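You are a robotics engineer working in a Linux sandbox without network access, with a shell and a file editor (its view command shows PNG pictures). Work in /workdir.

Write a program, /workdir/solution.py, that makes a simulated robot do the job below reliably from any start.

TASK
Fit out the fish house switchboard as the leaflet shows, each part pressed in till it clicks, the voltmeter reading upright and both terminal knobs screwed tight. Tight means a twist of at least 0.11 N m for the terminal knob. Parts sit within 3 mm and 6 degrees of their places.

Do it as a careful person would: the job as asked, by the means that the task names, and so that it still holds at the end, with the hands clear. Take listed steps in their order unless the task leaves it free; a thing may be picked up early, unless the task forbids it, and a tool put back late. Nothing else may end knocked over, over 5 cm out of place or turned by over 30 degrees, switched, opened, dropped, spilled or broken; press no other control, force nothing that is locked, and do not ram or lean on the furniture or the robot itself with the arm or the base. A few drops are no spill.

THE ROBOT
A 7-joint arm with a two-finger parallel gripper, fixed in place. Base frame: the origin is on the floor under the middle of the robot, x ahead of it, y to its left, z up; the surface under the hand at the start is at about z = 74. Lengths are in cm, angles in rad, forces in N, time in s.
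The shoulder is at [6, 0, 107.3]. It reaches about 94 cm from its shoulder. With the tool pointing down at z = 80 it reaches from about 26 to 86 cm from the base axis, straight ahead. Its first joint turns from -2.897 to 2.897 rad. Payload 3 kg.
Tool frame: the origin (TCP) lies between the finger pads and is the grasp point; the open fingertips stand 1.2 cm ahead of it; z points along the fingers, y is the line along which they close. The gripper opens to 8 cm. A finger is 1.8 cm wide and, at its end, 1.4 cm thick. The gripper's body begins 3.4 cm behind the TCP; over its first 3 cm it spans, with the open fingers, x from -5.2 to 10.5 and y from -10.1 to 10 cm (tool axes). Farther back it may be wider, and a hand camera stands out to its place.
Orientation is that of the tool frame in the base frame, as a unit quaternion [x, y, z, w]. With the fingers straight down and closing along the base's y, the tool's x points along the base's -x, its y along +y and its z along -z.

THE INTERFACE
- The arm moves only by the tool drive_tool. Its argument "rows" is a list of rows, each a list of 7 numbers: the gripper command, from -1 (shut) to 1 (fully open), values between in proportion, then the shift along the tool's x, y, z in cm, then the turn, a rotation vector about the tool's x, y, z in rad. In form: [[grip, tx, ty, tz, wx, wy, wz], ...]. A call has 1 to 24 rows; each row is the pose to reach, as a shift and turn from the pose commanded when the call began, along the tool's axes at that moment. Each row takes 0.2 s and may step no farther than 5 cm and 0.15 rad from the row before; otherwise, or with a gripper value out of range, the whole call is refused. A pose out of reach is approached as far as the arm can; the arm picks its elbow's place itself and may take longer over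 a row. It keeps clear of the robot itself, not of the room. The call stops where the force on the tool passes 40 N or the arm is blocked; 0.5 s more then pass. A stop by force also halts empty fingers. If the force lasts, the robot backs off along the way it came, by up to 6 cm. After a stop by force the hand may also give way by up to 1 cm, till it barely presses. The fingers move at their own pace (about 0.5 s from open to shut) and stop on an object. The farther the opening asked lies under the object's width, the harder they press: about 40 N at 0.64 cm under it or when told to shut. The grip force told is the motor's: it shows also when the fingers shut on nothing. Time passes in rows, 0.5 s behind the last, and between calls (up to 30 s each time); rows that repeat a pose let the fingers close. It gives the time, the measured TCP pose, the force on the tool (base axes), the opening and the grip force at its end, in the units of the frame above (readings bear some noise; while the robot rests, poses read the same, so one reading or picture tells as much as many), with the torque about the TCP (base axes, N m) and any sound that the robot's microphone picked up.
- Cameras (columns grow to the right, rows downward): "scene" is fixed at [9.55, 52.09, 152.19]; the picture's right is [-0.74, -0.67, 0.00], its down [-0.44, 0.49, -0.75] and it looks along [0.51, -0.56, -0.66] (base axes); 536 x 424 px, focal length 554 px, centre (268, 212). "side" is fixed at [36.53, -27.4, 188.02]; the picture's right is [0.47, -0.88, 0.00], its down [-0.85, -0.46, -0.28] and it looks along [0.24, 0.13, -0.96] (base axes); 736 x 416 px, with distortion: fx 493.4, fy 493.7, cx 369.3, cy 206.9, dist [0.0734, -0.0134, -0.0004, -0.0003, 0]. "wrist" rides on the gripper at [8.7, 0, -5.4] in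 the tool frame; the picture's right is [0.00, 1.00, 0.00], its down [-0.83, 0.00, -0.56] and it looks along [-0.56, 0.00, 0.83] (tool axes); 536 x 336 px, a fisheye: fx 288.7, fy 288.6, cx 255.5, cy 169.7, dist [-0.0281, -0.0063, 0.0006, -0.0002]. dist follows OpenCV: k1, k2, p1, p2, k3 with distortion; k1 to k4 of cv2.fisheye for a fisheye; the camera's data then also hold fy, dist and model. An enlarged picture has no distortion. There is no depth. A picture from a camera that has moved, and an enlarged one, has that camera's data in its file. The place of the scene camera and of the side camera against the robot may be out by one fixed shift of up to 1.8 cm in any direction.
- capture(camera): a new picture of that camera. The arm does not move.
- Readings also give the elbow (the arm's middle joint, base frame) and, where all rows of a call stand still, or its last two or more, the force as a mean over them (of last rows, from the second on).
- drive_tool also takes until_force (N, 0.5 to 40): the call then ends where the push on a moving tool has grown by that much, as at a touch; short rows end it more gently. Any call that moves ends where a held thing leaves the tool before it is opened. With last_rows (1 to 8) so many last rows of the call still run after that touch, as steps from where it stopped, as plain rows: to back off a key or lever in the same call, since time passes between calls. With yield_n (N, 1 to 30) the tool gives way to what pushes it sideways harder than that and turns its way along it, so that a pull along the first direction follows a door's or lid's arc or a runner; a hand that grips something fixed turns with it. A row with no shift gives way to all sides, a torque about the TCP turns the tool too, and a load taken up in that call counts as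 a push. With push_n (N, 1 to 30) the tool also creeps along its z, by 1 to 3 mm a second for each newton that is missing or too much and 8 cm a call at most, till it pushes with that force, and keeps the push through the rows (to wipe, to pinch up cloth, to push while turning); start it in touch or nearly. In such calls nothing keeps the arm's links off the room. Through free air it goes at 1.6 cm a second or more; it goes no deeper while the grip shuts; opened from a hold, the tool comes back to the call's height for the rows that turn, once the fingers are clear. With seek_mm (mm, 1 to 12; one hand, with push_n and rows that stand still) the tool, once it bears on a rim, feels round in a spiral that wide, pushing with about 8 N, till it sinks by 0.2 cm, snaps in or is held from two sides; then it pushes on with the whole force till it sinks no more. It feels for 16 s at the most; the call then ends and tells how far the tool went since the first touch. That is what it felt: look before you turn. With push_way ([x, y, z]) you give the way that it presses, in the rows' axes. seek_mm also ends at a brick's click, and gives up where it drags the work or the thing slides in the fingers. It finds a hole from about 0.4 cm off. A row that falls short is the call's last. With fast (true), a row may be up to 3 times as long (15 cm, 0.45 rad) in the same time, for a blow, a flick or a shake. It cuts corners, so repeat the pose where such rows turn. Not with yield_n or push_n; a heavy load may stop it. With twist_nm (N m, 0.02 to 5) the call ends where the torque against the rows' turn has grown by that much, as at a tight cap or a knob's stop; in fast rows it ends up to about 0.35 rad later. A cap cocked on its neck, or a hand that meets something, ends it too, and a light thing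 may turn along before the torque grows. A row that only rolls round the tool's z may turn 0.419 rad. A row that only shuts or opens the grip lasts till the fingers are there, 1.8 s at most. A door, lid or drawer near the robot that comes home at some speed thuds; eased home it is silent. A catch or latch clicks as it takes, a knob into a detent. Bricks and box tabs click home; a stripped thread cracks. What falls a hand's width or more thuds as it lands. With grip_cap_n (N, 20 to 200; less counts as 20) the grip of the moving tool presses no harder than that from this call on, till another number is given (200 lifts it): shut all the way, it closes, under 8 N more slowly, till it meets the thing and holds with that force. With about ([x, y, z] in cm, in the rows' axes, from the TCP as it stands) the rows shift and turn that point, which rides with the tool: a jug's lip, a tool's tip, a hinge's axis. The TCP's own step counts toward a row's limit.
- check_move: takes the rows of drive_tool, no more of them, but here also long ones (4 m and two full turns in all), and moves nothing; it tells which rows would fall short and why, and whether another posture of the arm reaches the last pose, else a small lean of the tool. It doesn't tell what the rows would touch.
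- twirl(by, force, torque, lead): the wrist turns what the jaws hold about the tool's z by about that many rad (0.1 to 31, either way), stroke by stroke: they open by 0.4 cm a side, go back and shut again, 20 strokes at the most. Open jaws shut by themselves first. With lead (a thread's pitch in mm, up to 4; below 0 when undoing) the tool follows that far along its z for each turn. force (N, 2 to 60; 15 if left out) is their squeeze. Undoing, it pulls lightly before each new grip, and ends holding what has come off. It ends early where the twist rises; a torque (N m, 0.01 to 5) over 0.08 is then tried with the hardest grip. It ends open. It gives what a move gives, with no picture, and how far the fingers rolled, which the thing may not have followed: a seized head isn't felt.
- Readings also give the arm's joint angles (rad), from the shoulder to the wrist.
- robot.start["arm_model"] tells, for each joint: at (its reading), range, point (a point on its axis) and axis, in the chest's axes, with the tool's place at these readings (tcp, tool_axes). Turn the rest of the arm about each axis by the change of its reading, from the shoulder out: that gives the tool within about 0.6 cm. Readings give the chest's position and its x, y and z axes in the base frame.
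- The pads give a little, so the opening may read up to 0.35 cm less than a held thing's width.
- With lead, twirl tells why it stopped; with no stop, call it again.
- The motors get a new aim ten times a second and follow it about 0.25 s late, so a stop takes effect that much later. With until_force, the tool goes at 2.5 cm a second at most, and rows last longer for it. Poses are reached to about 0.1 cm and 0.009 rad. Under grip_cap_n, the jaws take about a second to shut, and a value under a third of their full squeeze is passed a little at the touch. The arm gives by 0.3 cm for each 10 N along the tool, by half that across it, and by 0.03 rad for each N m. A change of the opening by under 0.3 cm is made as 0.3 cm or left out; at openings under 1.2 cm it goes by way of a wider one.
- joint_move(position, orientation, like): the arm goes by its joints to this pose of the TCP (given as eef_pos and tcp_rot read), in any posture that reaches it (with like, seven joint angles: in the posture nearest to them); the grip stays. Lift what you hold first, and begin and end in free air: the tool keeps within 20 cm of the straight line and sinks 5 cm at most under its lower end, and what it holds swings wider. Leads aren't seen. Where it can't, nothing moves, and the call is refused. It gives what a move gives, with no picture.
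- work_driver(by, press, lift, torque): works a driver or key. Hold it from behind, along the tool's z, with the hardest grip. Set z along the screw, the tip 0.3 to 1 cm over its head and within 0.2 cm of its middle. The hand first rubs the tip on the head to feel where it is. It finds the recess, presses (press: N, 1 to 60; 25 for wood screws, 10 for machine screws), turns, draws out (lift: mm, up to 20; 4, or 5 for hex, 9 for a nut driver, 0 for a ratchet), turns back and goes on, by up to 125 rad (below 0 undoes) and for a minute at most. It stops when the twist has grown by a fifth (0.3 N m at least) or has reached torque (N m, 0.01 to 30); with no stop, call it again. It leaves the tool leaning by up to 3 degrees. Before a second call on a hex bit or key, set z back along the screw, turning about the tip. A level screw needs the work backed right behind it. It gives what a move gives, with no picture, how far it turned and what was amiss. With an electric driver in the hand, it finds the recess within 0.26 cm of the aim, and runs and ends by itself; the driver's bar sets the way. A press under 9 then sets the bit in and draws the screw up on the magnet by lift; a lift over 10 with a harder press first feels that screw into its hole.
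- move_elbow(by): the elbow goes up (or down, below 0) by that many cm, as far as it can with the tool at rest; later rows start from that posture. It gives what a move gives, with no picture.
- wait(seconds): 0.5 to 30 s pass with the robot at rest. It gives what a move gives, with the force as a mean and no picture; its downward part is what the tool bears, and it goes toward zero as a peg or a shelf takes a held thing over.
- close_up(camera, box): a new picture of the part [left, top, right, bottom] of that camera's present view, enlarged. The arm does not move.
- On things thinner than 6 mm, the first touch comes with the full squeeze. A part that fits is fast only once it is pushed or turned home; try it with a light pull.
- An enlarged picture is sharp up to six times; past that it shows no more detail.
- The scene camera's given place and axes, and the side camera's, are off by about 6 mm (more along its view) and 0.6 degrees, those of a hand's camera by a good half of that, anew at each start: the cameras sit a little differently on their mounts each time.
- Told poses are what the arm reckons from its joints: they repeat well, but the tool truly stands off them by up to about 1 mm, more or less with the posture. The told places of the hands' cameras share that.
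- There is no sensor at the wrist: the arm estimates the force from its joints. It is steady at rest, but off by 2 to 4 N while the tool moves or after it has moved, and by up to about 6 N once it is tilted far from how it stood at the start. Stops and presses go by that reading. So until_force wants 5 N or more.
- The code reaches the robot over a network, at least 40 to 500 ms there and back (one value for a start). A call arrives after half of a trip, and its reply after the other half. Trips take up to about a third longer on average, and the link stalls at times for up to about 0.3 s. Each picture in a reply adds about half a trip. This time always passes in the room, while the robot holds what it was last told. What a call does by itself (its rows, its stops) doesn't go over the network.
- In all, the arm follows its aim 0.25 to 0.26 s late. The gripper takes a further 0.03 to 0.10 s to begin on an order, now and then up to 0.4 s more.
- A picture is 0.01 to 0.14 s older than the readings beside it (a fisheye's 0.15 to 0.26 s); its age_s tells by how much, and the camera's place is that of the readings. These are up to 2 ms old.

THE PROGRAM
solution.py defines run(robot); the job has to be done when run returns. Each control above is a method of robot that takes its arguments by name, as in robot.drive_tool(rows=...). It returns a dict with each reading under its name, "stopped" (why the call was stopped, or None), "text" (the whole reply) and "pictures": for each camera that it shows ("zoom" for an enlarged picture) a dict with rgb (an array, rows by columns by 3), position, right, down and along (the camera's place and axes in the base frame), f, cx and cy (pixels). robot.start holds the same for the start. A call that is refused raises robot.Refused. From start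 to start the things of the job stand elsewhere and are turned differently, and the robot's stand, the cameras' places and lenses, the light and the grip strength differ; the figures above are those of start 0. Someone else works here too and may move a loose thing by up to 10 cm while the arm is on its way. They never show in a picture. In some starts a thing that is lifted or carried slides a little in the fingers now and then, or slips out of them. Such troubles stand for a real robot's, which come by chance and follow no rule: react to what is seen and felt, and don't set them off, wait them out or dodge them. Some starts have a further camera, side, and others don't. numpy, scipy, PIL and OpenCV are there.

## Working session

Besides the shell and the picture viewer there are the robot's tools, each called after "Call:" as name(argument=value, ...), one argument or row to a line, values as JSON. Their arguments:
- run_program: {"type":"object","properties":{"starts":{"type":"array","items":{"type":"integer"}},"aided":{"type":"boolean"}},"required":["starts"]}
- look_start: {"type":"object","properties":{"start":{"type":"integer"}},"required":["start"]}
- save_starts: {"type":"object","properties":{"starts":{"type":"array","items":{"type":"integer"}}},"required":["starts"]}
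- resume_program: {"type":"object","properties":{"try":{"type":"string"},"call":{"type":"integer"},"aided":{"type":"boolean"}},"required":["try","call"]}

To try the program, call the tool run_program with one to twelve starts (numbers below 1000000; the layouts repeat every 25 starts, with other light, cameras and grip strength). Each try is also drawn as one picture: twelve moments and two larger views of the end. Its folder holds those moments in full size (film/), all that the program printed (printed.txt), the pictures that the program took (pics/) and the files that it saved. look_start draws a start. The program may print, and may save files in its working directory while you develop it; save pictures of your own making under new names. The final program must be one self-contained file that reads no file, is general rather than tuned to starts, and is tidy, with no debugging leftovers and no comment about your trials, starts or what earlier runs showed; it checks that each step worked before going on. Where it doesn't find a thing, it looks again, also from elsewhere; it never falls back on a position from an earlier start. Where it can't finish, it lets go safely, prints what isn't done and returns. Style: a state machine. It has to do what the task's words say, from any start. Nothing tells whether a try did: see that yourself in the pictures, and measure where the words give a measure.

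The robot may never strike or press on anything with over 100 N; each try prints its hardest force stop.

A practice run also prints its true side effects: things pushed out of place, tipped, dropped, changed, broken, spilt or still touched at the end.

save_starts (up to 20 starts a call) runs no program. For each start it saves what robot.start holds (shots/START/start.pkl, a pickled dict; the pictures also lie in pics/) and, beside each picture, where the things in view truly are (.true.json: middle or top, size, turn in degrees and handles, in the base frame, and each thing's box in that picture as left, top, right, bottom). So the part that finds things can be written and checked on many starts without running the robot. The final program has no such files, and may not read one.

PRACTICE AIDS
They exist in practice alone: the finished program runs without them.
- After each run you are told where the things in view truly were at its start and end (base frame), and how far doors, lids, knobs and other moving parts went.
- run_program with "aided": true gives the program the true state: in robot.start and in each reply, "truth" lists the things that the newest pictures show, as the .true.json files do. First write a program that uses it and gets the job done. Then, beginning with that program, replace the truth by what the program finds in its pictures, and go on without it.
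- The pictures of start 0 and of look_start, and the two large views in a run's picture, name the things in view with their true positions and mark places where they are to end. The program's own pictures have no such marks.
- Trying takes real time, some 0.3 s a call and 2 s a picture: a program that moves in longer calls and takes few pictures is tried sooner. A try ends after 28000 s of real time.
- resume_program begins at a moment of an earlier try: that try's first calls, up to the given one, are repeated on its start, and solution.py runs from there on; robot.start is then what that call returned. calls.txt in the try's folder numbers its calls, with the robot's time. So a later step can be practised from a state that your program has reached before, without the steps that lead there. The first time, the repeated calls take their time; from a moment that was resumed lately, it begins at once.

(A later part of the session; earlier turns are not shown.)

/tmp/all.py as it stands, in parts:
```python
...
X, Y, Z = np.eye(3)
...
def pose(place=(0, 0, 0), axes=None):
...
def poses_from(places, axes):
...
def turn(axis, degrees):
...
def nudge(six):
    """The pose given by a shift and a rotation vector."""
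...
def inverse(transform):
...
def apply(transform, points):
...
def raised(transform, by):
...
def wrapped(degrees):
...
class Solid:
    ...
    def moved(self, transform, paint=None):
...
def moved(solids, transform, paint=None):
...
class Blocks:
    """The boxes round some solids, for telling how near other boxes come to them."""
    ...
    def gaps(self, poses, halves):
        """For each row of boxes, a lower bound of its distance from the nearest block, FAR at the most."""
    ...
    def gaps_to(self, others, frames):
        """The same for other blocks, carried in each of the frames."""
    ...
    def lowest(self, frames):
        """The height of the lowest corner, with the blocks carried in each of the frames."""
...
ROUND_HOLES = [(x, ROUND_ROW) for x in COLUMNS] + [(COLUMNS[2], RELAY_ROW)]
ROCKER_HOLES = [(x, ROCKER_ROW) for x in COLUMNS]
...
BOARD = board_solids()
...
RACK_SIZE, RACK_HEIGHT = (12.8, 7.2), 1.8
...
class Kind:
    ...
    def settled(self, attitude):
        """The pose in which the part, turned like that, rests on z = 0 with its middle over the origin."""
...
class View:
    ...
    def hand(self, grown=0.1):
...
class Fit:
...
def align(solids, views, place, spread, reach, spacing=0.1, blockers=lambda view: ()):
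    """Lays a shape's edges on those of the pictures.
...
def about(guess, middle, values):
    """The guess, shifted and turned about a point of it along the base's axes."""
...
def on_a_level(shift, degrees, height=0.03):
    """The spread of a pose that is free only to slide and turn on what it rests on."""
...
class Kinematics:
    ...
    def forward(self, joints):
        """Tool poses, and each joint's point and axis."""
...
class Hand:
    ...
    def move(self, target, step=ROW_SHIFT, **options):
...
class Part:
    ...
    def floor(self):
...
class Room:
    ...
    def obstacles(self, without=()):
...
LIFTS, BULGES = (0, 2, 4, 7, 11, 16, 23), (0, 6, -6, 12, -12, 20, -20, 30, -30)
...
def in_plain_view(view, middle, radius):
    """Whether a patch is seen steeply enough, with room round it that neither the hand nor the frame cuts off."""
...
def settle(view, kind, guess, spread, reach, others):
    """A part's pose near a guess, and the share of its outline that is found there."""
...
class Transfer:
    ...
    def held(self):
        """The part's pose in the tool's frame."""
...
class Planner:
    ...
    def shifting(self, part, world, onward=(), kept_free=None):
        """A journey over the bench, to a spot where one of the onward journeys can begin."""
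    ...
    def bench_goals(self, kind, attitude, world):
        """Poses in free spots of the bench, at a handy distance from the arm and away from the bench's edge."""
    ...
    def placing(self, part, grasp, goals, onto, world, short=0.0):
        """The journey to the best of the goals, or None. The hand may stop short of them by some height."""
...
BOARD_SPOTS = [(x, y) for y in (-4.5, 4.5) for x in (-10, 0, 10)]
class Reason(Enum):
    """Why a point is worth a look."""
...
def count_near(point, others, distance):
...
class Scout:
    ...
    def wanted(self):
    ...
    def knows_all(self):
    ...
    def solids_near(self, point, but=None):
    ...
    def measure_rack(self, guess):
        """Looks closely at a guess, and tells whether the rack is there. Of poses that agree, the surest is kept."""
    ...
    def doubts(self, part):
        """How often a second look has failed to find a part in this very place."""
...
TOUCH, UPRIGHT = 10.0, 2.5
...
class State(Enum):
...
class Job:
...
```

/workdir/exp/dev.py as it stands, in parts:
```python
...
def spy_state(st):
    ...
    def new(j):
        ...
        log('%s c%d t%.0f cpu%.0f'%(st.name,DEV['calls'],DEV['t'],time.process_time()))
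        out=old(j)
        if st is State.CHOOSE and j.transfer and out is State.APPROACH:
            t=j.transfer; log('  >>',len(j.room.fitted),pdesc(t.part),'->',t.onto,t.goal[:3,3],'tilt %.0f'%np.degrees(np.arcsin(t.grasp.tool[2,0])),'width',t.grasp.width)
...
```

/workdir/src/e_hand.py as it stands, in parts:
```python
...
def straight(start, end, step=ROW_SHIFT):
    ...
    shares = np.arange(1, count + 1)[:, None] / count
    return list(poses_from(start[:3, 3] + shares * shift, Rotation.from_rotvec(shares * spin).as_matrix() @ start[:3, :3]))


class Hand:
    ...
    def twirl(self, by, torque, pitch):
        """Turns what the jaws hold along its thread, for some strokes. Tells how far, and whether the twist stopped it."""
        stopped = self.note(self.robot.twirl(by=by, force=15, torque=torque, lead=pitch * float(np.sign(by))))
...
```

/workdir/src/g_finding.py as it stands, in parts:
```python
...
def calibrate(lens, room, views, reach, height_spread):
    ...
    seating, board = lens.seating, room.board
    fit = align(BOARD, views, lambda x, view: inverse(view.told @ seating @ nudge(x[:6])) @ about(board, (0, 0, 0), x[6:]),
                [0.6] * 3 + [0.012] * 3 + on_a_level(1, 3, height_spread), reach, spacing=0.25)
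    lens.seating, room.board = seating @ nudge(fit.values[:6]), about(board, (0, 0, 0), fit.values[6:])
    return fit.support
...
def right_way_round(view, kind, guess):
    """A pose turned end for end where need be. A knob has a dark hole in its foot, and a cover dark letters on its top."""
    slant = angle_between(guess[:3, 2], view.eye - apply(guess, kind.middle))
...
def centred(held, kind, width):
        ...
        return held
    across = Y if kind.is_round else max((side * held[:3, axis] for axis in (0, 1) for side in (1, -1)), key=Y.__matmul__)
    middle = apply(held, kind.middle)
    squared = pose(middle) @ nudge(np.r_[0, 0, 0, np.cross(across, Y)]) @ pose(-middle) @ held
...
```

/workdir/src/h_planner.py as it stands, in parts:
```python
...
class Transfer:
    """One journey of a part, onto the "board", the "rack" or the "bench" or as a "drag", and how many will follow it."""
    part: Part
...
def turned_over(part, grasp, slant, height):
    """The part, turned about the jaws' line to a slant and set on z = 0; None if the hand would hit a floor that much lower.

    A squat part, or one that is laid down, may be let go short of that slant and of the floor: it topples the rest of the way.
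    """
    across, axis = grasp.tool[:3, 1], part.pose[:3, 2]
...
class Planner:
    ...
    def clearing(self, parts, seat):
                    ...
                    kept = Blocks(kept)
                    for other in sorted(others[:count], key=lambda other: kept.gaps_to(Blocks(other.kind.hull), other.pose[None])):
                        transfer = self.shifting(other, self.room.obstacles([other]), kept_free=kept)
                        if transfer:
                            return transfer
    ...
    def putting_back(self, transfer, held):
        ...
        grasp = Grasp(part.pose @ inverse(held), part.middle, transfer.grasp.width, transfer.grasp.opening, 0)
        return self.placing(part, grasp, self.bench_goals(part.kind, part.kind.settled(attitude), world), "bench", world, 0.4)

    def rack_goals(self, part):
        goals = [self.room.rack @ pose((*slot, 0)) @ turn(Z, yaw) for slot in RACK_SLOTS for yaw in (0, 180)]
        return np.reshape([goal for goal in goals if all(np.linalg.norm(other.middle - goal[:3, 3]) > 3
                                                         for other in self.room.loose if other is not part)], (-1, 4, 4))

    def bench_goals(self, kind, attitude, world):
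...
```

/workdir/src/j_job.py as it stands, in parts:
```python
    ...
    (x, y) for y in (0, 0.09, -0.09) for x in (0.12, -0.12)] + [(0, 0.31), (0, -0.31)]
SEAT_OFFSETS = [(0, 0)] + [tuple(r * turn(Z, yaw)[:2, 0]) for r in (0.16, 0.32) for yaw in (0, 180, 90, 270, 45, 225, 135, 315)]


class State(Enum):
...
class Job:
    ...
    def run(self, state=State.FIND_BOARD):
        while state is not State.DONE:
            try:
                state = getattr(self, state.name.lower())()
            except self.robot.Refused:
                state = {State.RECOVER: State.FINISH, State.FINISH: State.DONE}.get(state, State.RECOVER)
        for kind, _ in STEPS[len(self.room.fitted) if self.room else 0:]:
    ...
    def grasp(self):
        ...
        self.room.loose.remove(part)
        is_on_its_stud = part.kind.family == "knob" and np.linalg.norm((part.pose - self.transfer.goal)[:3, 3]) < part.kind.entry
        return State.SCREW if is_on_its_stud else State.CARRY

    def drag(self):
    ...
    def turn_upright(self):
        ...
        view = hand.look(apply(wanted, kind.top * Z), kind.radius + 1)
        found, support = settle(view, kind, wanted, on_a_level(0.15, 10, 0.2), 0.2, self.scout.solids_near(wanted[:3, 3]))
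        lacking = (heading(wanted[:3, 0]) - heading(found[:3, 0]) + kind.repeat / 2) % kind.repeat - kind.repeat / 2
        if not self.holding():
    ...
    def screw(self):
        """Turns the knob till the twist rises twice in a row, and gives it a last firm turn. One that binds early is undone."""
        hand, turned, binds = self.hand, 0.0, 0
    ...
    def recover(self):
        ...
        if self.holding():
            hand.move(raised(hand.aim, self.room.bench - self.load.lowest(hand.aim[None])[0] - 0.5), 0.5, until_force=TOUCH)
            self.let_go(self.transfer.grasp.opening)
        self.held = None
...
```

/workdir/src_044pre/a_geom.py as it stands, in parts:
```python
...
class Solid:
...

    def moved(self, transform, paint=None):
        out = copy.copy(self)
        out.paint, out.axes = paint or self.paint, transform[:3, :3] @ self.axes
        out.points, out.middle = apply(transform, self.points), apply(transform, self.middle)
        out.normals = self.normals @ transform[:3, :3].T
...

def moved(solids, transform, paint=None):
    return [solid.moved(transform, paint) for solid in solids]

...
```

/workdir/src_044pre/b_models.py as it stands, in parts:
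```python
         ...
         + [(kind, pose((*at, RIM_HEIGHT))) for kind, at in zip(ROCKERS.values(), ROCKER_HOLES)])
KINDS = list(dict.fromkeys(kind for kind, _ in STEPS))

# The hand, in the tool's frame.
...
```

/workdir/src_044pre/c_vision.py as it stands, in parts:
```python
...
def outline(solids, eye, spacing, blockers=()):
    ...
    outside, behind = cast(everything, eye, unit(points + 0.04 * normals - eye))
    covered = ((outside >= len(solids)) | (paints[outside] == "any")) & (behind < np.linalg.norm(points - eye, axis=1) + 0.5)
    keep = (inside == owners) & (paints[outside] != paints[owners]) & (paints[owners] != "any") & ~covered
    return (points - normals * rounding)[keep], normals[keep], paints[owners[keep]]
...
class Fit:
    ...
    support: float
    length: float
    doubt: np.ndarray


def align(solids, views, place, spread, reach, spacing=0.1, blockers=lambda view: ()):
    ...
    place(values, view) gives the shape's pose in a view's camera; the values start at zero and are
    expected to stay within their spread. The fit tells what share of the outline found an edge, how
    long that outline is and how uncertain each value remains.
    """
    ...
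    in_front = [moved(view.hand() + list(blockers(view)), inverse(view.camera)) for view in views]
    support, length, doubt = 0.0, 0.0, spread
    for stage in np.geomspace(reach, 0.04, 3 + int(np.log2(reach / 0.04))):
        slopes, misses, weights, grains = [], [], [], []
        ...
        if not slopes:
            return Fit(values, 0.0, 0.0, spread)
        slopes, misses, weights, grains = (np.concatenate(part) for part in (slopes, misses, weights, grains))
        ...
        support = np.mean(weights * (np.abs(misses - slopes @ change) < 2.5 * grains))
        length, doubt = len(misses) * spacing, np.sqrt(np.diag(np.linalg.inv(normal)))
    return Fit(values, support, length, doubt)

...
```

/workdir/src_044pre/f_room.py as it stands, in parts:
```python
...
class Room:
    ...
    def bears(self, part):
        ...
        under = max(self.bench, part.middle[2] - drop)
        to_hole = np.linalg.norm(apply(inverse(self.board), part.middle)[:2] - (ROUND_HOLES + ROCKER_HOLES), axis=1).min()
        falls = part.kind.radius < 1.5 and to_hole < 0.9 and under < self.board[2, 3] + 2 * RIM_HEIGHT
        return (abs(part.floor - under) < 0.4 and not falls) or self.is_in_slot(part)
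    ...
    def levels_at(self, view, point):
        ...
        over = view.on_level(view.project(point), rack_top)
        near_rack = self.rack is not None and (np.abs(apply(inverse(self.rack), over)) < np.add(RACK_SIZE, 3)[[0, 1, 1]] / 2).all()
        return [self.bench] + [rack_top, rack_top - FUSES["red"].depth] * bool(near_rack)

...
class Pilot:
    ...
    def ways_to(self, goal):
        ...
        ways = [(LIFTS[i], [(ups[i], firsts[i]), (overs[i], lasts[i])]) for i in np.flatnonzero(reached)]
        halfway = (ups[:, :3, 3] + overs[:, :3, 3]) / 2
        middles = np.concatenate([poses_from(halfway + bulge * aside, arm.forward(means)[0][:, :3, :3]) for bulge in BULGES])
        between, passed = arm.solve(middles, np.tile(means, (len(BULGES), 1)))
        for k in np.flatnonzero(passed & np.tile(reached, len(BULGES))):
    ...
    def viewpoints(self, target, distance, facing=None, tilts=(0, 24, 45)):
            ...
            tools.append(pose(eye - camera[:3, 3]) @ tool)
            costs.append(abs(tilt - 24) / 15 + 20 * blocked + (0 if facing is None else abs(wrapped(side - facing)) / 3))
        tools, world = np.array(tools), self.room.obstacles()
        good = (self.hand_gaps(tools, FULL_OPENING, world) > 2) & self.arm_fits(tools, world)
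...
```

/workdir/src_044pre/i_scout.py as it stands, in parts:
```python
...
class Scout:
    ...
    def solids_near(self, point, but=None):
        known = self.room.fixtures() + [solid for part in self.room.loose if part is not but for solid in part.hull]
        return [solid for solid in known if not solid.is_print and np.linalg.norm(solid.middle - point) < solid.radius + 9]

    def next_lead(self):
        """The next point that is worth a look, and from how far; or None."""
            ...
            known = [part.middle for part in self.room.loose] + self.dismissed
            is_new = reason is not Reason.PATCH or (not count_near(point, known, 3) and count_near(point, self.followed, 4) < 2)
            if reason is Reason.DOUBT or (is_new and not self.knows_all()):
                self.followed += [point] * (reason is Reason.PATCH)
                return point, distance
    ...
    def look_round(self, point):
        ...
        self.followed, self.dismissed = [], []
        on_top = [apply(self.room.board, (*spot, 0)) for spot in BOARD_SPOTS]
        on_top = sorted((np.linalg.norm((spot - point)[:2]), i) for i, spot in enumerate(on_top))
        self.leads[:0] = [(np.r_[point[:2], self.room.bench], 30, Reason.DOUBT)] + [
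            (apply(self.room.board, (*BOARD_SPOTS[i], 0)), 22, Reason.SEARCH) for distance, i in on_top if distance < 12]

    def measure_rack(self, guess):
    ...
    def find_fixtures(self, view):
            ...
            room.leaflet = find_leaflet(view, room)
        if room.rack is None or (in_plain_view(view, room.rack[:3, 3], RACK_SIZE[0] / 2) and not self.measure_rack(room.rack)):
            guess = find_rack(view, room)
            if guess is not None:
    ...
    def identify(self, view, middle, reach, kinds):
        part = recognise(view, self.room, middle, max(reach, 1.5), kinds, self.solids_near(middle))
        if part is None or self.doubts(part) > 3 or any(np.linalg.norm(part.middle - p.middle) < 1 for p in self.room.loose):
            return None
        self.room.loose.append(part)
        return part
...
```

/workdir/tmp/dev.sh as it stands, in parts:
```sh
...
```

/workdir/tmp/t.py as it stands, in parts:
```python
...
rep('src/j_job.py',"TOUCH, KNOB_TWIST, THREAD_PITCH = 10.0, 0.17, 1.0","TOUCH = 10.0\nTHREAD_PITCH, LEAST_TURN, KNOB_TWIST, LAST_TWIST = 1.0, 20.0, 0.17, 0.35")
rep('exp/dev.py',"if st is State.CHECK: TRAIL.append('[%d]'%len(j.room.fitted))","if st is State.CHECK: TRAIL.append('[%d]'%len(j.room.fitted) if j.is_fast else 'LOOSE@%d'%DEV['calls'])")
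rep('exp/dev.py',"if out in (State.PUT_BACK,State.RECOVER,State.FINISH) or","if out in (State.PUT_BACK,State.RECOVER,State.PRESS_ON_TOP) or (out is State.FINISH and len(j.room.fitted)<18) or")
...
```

```bash
cd /workdir && python - <<'E'
import sys; sys.path.insert(0,'tmp')
from ed import sub, rep
A,C,E,F,G,H,I,J=['src/'+n+'.py' for n in 'a_geom c_vision e_hand f_room g_finding h_planner i_scout j_job'.split()]
rep(A,"def moved(self, transform, paint=None):","def moved(self, transform):")
rep(A,"        out.paint, out.axes = paint or self.paint, transform[:3, :3] @ self.axes\n","        out.axes = transform[:3, :3] @ self.axes\n")
rep(A,"""def moved(solids, transform, paint=None):
    return [solid.moved(transform, paint) for solid in solids]""","""def moved(solids, transform):
    return [solid.moved(transform) for solid in solids]""")
rep(C,"    length: float\n    doubt: np.ndarray\n","    length: float\n")
rep(C,"""The fit tells what share of the outline found an edge, how
    long that outline is and how uncertain each value remains.""","""The fit tells what share of the outline found an edge and
    how long that outline is.""")
rep(C,"    support, length, doubt = 0.0, 0.0, spread\n","    support = length = 0.0\n")
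rep(C,"return Fit(values, 0.0, 0.0, spread)","return Fit(values, 0.0, 0.0)")
rep(C,"""        length, doubt = len(misses) * spacing, np.sqrt(np.diag(np.linalg.inv(normal)))
    return Fit(values, support, length, doubt)""","""        length = len(misses) * spacing
    return Fit(values, support, length)""")
rep(C,"""    covered = ((outside >= len(solids)) | (paints[outside] == "any")) & (behind < np.linalg.norm(points - eye, axis=1) + 0.5)
""","""    covered = (outside >= len(solids)) | (paints[outside] == "any")
    covered &= behind < np.linalg.norm(points - eye, axis=1) + 0.5
""")
rep(E,"""    return list(poses_from(start[:3, 3] + shares * shift, Rotation.from_rotvec(shares * spin).as_matrix() @ start[:3, :3]))
""","""    turns = Rotation.from_rotvec(shares * spin).as_matrix()
    return list(poses_from(start[:3, 3] + shares * shift, turns @ start[:3, :3]))
""")
rep(E,"Turns what the jaws hold along its thread, for some strokes. Tells how far, and whether the twist stopped it.","Turns what the jaws hold along its thread. Tells how far, and whether the twist stopped it.")
rep(F,"""        to_hole = np.linalg.norm(apply(inverse(self.board), part.middle)[:2] - (ROUND_HOLES + ROCKER_HOLES), axis=1).min()
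""","""        spot = apply(inverse(self.board), part.middle)[:2]
        to_hole = np.linalg.norm(spot - (ROUND_HOLES + ROCKER_HOLES), axis=1).min()
""")
rep(F,"""        near_rack = self.rack is not None and (np.abs(apply(inverse(self.rack), over)) < np.add(RACK_SIZE, 3)[[0, 1, 1]] / 2).all()
""","""        bounds = np.add(RACK_SIZE, 3)[[0, 1, 1]] / 2
        near_rack = self.rack is not None and (np.abs(apply(inverse(self.rack), over)) < bounds).all()
""")
rep(F,"""        halfway = (ups[:, :3, 3] + overs[:, :3, 3]) / 2
        middles = np.concatenate([poses_from(halfway + bulge * aside, arm.forward(means)[0][:, :3, :3]) for bulge in BULGES])
""","""        halfway, axes = (ups[:, :3, 3] + overs[:, :3, 3]) / 2, arm.forward(means)[0][:, :3, :3]
        middles = np.concatenate([poses_from(halfway + bulge * aside, axes) for bulge in BULGES])
""")
rep(F,"""            costs.append(abs(tilt - 24) / 15 + 20 * blocked + (0 if facing is None else abs(wrapped(side - facing)) / 3))
""","""            off_side = 0 if facing is None else abs(wrapped(side - facing))
            costs.append(abs(tilt - 24) / 15 + 20 * blocked + off_side / 3)
""")
rep(G,"""    fit = align(BOARD, views, lambda x, view: inverse(view.told @ seating @ nudge(x[:6])) @ about(board, (0, 0, 0), x[6:]),
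                [0.6] * 3 + [0.012] * 3 + on_a_level(1, 3, height_spread), reach, spacing=0.25)
""","""
    def place(values, view):
        return inverse(view.told @ seating @ nudge(values[:6])) @ about(board, (0, 0, 0), values[6:])

    fit = align(BOARD, views, place, [0.6] * 3 + [0.012] * 3 + on_a_level(1, 3, height_spread), reach, spacing=0.25)
""")
rep(G,"A pose turned end for end where need be. A knob has a dark hole in its foot, and a cover dark letters on its top.","A pose turned end for end where need be: a knob has a dark hole in its foot, a cover dark letters on top.")
rep(G,"""    across = Y if kind.is_round else max((side * held[:3, axis] for axis in (0, 1) for side in (1, -1)), key=Y.__matmul__)
""","""    faces = [side * held[:3, axis] for axis in (0, 1) for side in (1, -1)]
    across = Y if kind.is_round else max(faces, key=lambda normal: normal @ Y)
""")
rep(H,"""One journey of a part, onto the "board", the "rack" or the "bench" or as a "drag", and how many will follow it.""","""One journey of a part, onto the "board", "rack" or "bench" or as a "drag", and how many will follow it.""")
rep(H,"""The part, turned about the jaws' line to a slant and set on z = 0; None if the hand would hit a floor that much lower.

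    A squat part, or one that is laid down, may be let go short of that slant and of the floor: it topples the rest of the way.
""","""The part, turned about the jaws' line to a slant and set on z = 0, which lies at a height over the floor.

    A squat part, or one that is laid down, may be let go short of that slant and of the floor: it topples
    the rest of the way. None is returned if the hand would hit the floor.
""")
rep(H,"""                    for other in sorted(others[:count], key=lambda other: kept.gaps_to(Blocks(other.kind.hull), other.pose[None])):
                        transfer = self.shifting(other, self.room.obstacles([other]), kept_free=kept)
""","""                    gaps = {other: kept.gaps_to(Blocks(other.kind.hull), other.pose[None]) for other in others[:count]}
                    for other in sorted(gaps, key=gaps.get):
                        transfer = self.shifting(other, self.room.obstacles([other]), kept_free=kept)
""")
rep(H,"""        return self.placing(part, grasp, self.bench_goals(part.kind, part.kind.settled(attitude), world), "bench", world, 0.4)
""","""        goals = self.bench_goals(part.kind, part.kind.settled(attitude), world)
        return self.placing(part, grasp, goals, "bench", world, 0.4)
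""")
rep(H,"""        return np.reshape([goal for goal in goals if all(np.linalg.norm(other.middle - goal[:3, 3]) > 3
                                                         for other in self.room.loose if other is not part)], (-1, 4, 4))
""","""        others = [other.middle for other in self.room.loose if other is not part]
        return np.reshape([goal for goal in goals if all(np.linalg.norm(other - goal[:3, 3]) > 3 for other in others)],
                          (-1, 4, 4))
""")
rep(I,"""        return [solid for solid in known if not solid.is_print and np.linalg.norm(solid.middle - point) < solid.radius + 9]
""","""        return [solid for solid in known
                if not solid.is_print and np.linalg.norm(solid.middle - point) < solid.radius + 9]
""")
rep(I,"""            is_new = reason is not Reason.PATCH or (not count_near(point, known, 3) and count_near(point, self.followed, 4) < 2)
            if reason is Reason.DOUBT or (is_new and not self.knows_all()):
""","""            is_old = reason is Reason.PATCH and (count_near(point, known, 3) or count_near(point, self.followed, 4) > 1)
            if reason is Reason.DOUBT or not (is_old or self.knows_all()):
""")
rep(I,"""        on_top = [apply(self.room.board, (*spot, 0)) for spot in BOARD_SPOTS]
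        on_top = sorted((np.linalg.norm((spot - point)[:2]), i) for i, spot in enumerate(on_top))
        self.leads[:0] = [(np.r_[point[:2], self.room.bench], 30, Reason.DOUBT)] + [
            (apply(self.room.board, (*BOARD_SPOTS[i], 0)), 22, Reason.SEARCH) for distance, i in on_top if distance < 12]
""","""        on_top = [apply(self.room.board, (*spot, 0)) for spot in BOARD_SPOTS]
        on_top.sort(key=lambda spot: np.linalg.norm((spot - point)[:2]))
        self.leads[:0] = [(spot, 22, Reason.SEARCH) for spot in on_top if count_near(point, [spot], 12)]
        self.leads.insert(0, (np.r_[point[:2], self.room.bench], 30, Reason.DOUBT))
""")
rep(I,"""        if room.rack is None or (in_plain_view(view, room.rack[:3, 3], RACK_SIZE[0] / 2) and not self.measure_rack(room.rack)):
""","""        should_show = room.rack is not None and in_plain_view(view, room.rack[:3, 3], RACK_SIZE[0] / 2)
        if room.rack is None or (should_show and not self.measure_rack(room.rack)):
""")
rep(I,"""        if part is None or self.doubts(part) > 3 or any(np.linalg.norm(part.middle - p.middle) < 1 for p in self.room.loose):
            return None
""","""        if (part is None or self.doubts(part) > 3
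                or any(np.linalg.norm(part.middle - known.middle) < 1 for known in self.room.loose)):
            return None
""")
rep(J,"""SEAT_OFFSETS = [(0, 0)] + [tuple(r * turn(Z, yaw)[:2, 0]) for r in (0.16, 0.32) for yaw in (0, 180, 90, 270, 45, 225, 135, 315)]
""","""SEAT_OFFSETS = [(0, 0)] + [
    tuple(r * turn(Z, yaw)[:2, 0]) for r in (0.16, 0.32) for yaw in (0, 180, 90, 270, 45, 225, 135, 315)]
""")
rep(J,"""        is_on_its_stud = part.kind.family == "knob" and np.linalg.norm((part.pose - self.transfer.goal)[:3, 3]) < part.kind.entry
        return State.SCREW if is_on_its_stud else State.CARRY
""","""        is_at_goal = np.linalg.norm((part.pose - self.transfer.goal)[:3, 3]) < part.kind.entry
        return State.SCREW if part.kind.family == "knob" and self.transfer.onto == "board" and is_at_goal else State.CARRY
""".replace('''return State.SCREW if part.kind.family == "knob" and self.transfer.onto == "board" and is_at_goal else State.CARRY''','''is_on_its_stud = is_at_goal and self.transfer.onto == "board" and part.kind.family == "knob"
        return State.SCREW if is_on_its_stud else State.CARRY'''))
rep(J,"""        found, support = settle(view, kind, wanted, on_a_level(0.15, 10, 0.2), 0.2, self.scout.solids_near(wanted[:3, 3]))
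""","""        others = self.scout.solids_near(wanted[:3, 3])
        found, support = settle(view, kind, wanted, on_a_level(0.15, 10, 0.2), 0.2, others)
""")
rep(J,"Turns the knob till the twist rises twice in a row, and gives it a last firm turn. One that binds early is undone.","Turns the knob till the twist rises twice in a row, then once firmly. One that binds early is undone.")
rep(J,"""            hand.move(raised(hand.aim, self.room.bench - self.load.lowest(hand.aim[None])[0] - 0.5), 0.5, until_force=TOUCH)
""","""            height = self.load.lowest(hand.aim[None])[0] - self.room.bench
            hand.move(raised(hand.aim, -height - 0.5), 0.5, until_force=TOUCH)
""")
rep(J,"""        while state is not State.DONE:
            try:
                state = getattr(self, state.name.lower())()
            except self.robot.Refused:
""","""        \"\"\"Goes from state to state. A refused call, or a picture that yields no pose, leads to a recovery.\"\"\"
        while state is not State.DONE:
            try:
                state = getattr(self, state.name.lower())()
            except (self.robot.Refused, ValueError, cv2.error):
""")
rep('exp/dev.py',"        out=old(j)\n","        try: out=old(j)\n        except Stop: raise\n        except Exception as e: TRAIL.append('EXC:%s@%d'%(type(e).__name__,DEV['calls'])); log(traceback.format_exc()); raise\n")
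E
awk 'length>120{print FILENAME":"FNR": "length}' src/*.py; grep -n "moved(.*, *\"" src/*.py tmp/lib.py; grep -n "doubt\b" src/*.py exp/dev.py
cat > tmp/unused.py <<'E'
import ast,re,glob,collections
src=''.join(open(f).read() for f in sorted(glob.glob('/workdir/src/*.py'))); T=ast.parse(src)
words=collections.Counter(re.findall(r'\w+',src))
for n in ast.walk(T):
    if isinstance(n,(ast.FunctionDef,ast.ClassDef)) and words[n.name]<2 and n.name.upper() not in words: print('def',n.name)
    if isinstance(n,ast.Name) and isinstance(n.ctx,ast.Store) and words[n.id]<2: print('name',n.id)
    if isinstance(n,ast.Attribute) and isinstance(n.ctx,ast.Store) and not any(isinstance(m,ast.Attribute) and m.attr==n.attr and isinstance(m.ctx,ast.Load) for m in ast.walk(T)): print('attr',n.attr)
    if isinstance(n,ast.FunctionDef):
        L={m.id for m in ast.walk(n) if isinstance(m,ast.Name) and isinstance(m.ctx,ast.Load)}
        for a in [a.arg for a in n.args.args]+[m.id for m in ast.walk(n) if isinstance(m,ast.Name) and isinstance(m.ctx,ast.Store)]:
            if a not in L and a not in('_','self'): print('local',n.name,a)
import symtable,builtins
st=symtable.symtable(src,'s','exec'); G={s.get_name() for s in st.get_symbols() if s.is_assigned() or s.is_imported()}
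def walk(t):
    for s in t.get_symbols():
        if s.is_global() and s.is_referenced() and s.get_name() not in G and not hasattr(builtins,s.get_name()): print('undefined',t.get_name(),s.get_name())
    for c in t.get_children(): walk(c)
walk(st)
E
python tmp/unused.py
```

```text
def __post_init__
name KINDS
```

```bash
cd /workdir && python - <<'E'
import sys; sys.path.insert(0,'tmp')
from ed import sub, rep
rep('src/b_models.py',"KINDS = list(dict.fromkeys(kind for kind, _ in STEPS))\n","")
rep('exp/dev.py',"LOG=[];","KINDS = list(dict.fromkeys(kind for kind, _ in STEPS))\nLOG=[];")
E
head -20 tmp/lib.py; cat exp/drop.py
```

```text
import pickle,sys,glob,time,json
sys.path.insert(0,'/workdir/tmp')
from mont import mont
from truths import truth
for f in sorted(glob.glob('/workdir/src/*.py')): exec(compile(open(f).read(),f,'exec'))
np.set_printoptions(precision=2,suppress=True,linewidth=200)
PAL={'wood':(90,130,170),'red':(0,0,255),'orange':(0,128,255),'yellow':(0,255,255),'green':(0,200,0),'blue':(255,0,0),'dark':(0,0,0),'pale':(255,255,255)}
def toneimg(t): return (t@np.array([PAL[k] for k in TONES])).astype(np.uint8)
def draw(view,solids,T,im=None,col=(0,255,0),sp=0.1):
    im=view.raw[:,:,::-1].copy() if im is None else im
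    P,_,_=outline(solids,apply(inverse(T),view.eye),sp)
    for q in view.project(apply(T,P)):
        if np.abs(q).max()<2000: cv2.circle(im,tuple((q*16).astype(int)),8,col,-1,cv2.LINE_AA,4)
    return im
def mkview(rec,lens):
    name,raw,f,centre,told,opening=rec[:6]
    v=View(dict(rgb=raw,f=f,cx=centre[0]+.5,cy=centre[1]+.5,right=told[:3,0],down=told[:3,1],along=told[:3,2],position=told[:3,3]),lens,told@inverse(CAMERA_MOUNT),opening); v.name=name; return v
def load(path):
    D=pickle.load(open(path,'rb')); L=Lens(D['seating'],D['gains']); D['lens']=L; D['V']=[mkview(r,L) for r in D['views']]; return D
def loadrun(d,name='survey.pkl'):

# ---- practice only: open the jaws somewhere on the way, to exercise the recovery
DROP=0.4; DROPPED=set(); RNG=[None]
_carry=Job.carry
def carry(j):
    hand,t=j.hand,j.transfer; key=len(j.room.fitted)+SKIPPED[0]; rng=RNG[0]
    if key in DROPPED or rng.random()>DROP: return _carry(j)
    hand.move(j.pilot.hover(hand.aim[None],j.load)[0])
    if not j.holding(): return _carry(j)
    tool=t.goal@inverse(j.held)
    over=j.pilot.hover(tool[None],j.load)[0] if t.onto=='bench' else raised(tool,j.kind.entry+LONGEST_SLIDE)
    stops=j.pilot.route(over,j.room.obstacles(),j.load,j.room.holes() if j.kind.family in('fuse','knob') else None)
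    if not stops: return _carry(j)
    DROPPED.add(key)
    if stops[0][0][2,3]>hand.aim[2,3]: hand.glide_to(stops[0][0])
    n=rng.integers(len(stops)-1)
    if n: hand.swing_to(*stops[1])
    a,b=stops[n][1],stops[n+1][1]; f=rng.uniform(0.02,0.8); q=a+f*(b-a); T=hand.arm.forward(np.array([q,b]))[0]
    hand.swing_to(T[0],q)
    d=T[1][:3,3]-T[0][:3,3]; d=unit(d)*min(np.linalg.norm(d),9)/3
    rows=[[g,*as_six(inverse(hand.aim)@pose(k*d)@hand.aim).tolist()] for k,g in((1,-1),(2,-1),(3,rng.choice([0.3,1.0]) if j.kind.family in('fuse','knob') else 1.0))]
    hand.note(j.robot.drive_tool(rows=rows)); hand.aim=hand.pose; hand.command_jaws(8); hand.set_jaws(8); j.held=None
    log('  DROP c%d'%DEV['calls'],j.kind.name,hand.pose[:3,3],'board',apply(inverse(j.room.board),hand.pose[:3,3]),hand.reply.get('heard','')); TRAIL.append('D%d'%DEV['calls'])
    return State.RECOVER
Job.carry=carry
SKIPPED=[0]
_run=Job.run
def jrun(j,state=State.FIND_BOARD):
    RNG[0]=np.random.default_rng(int(abs(j.hand.joints@[1e5,2e5,3e5,4e5,5e5,6e5,7e5]))+int(j.robot.start['pictures']['wrist']['rgb'].sum()))
    while True:
        _run(j,state)
        if j.room is None or len(j.room.fitted)>=len(STEPS) or SKIPPED[0]>=3: break
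        TRAIL[:]=[t for t in TRAIL if t not in('NF','.')]+['SKIP:'+STEPS[len(j.room.fitted)][0].name]
        del STEPS[len(j.room.fitted)]; SKIPPED[0]+=1; j.journeys=j.searches=0; j.scout.leads=[]; state=State.CHOOSE
Job.run=jrun
```

```bash
cd /workdir && sed -i "5a KINDS = list(dict.fromkeys(kind for kind, _ in STEPS))" tmp/lib.py && sh tmp/dev.sh && rm -rf src_044pre && cp -r src src_046
```

```text
(no output)
```

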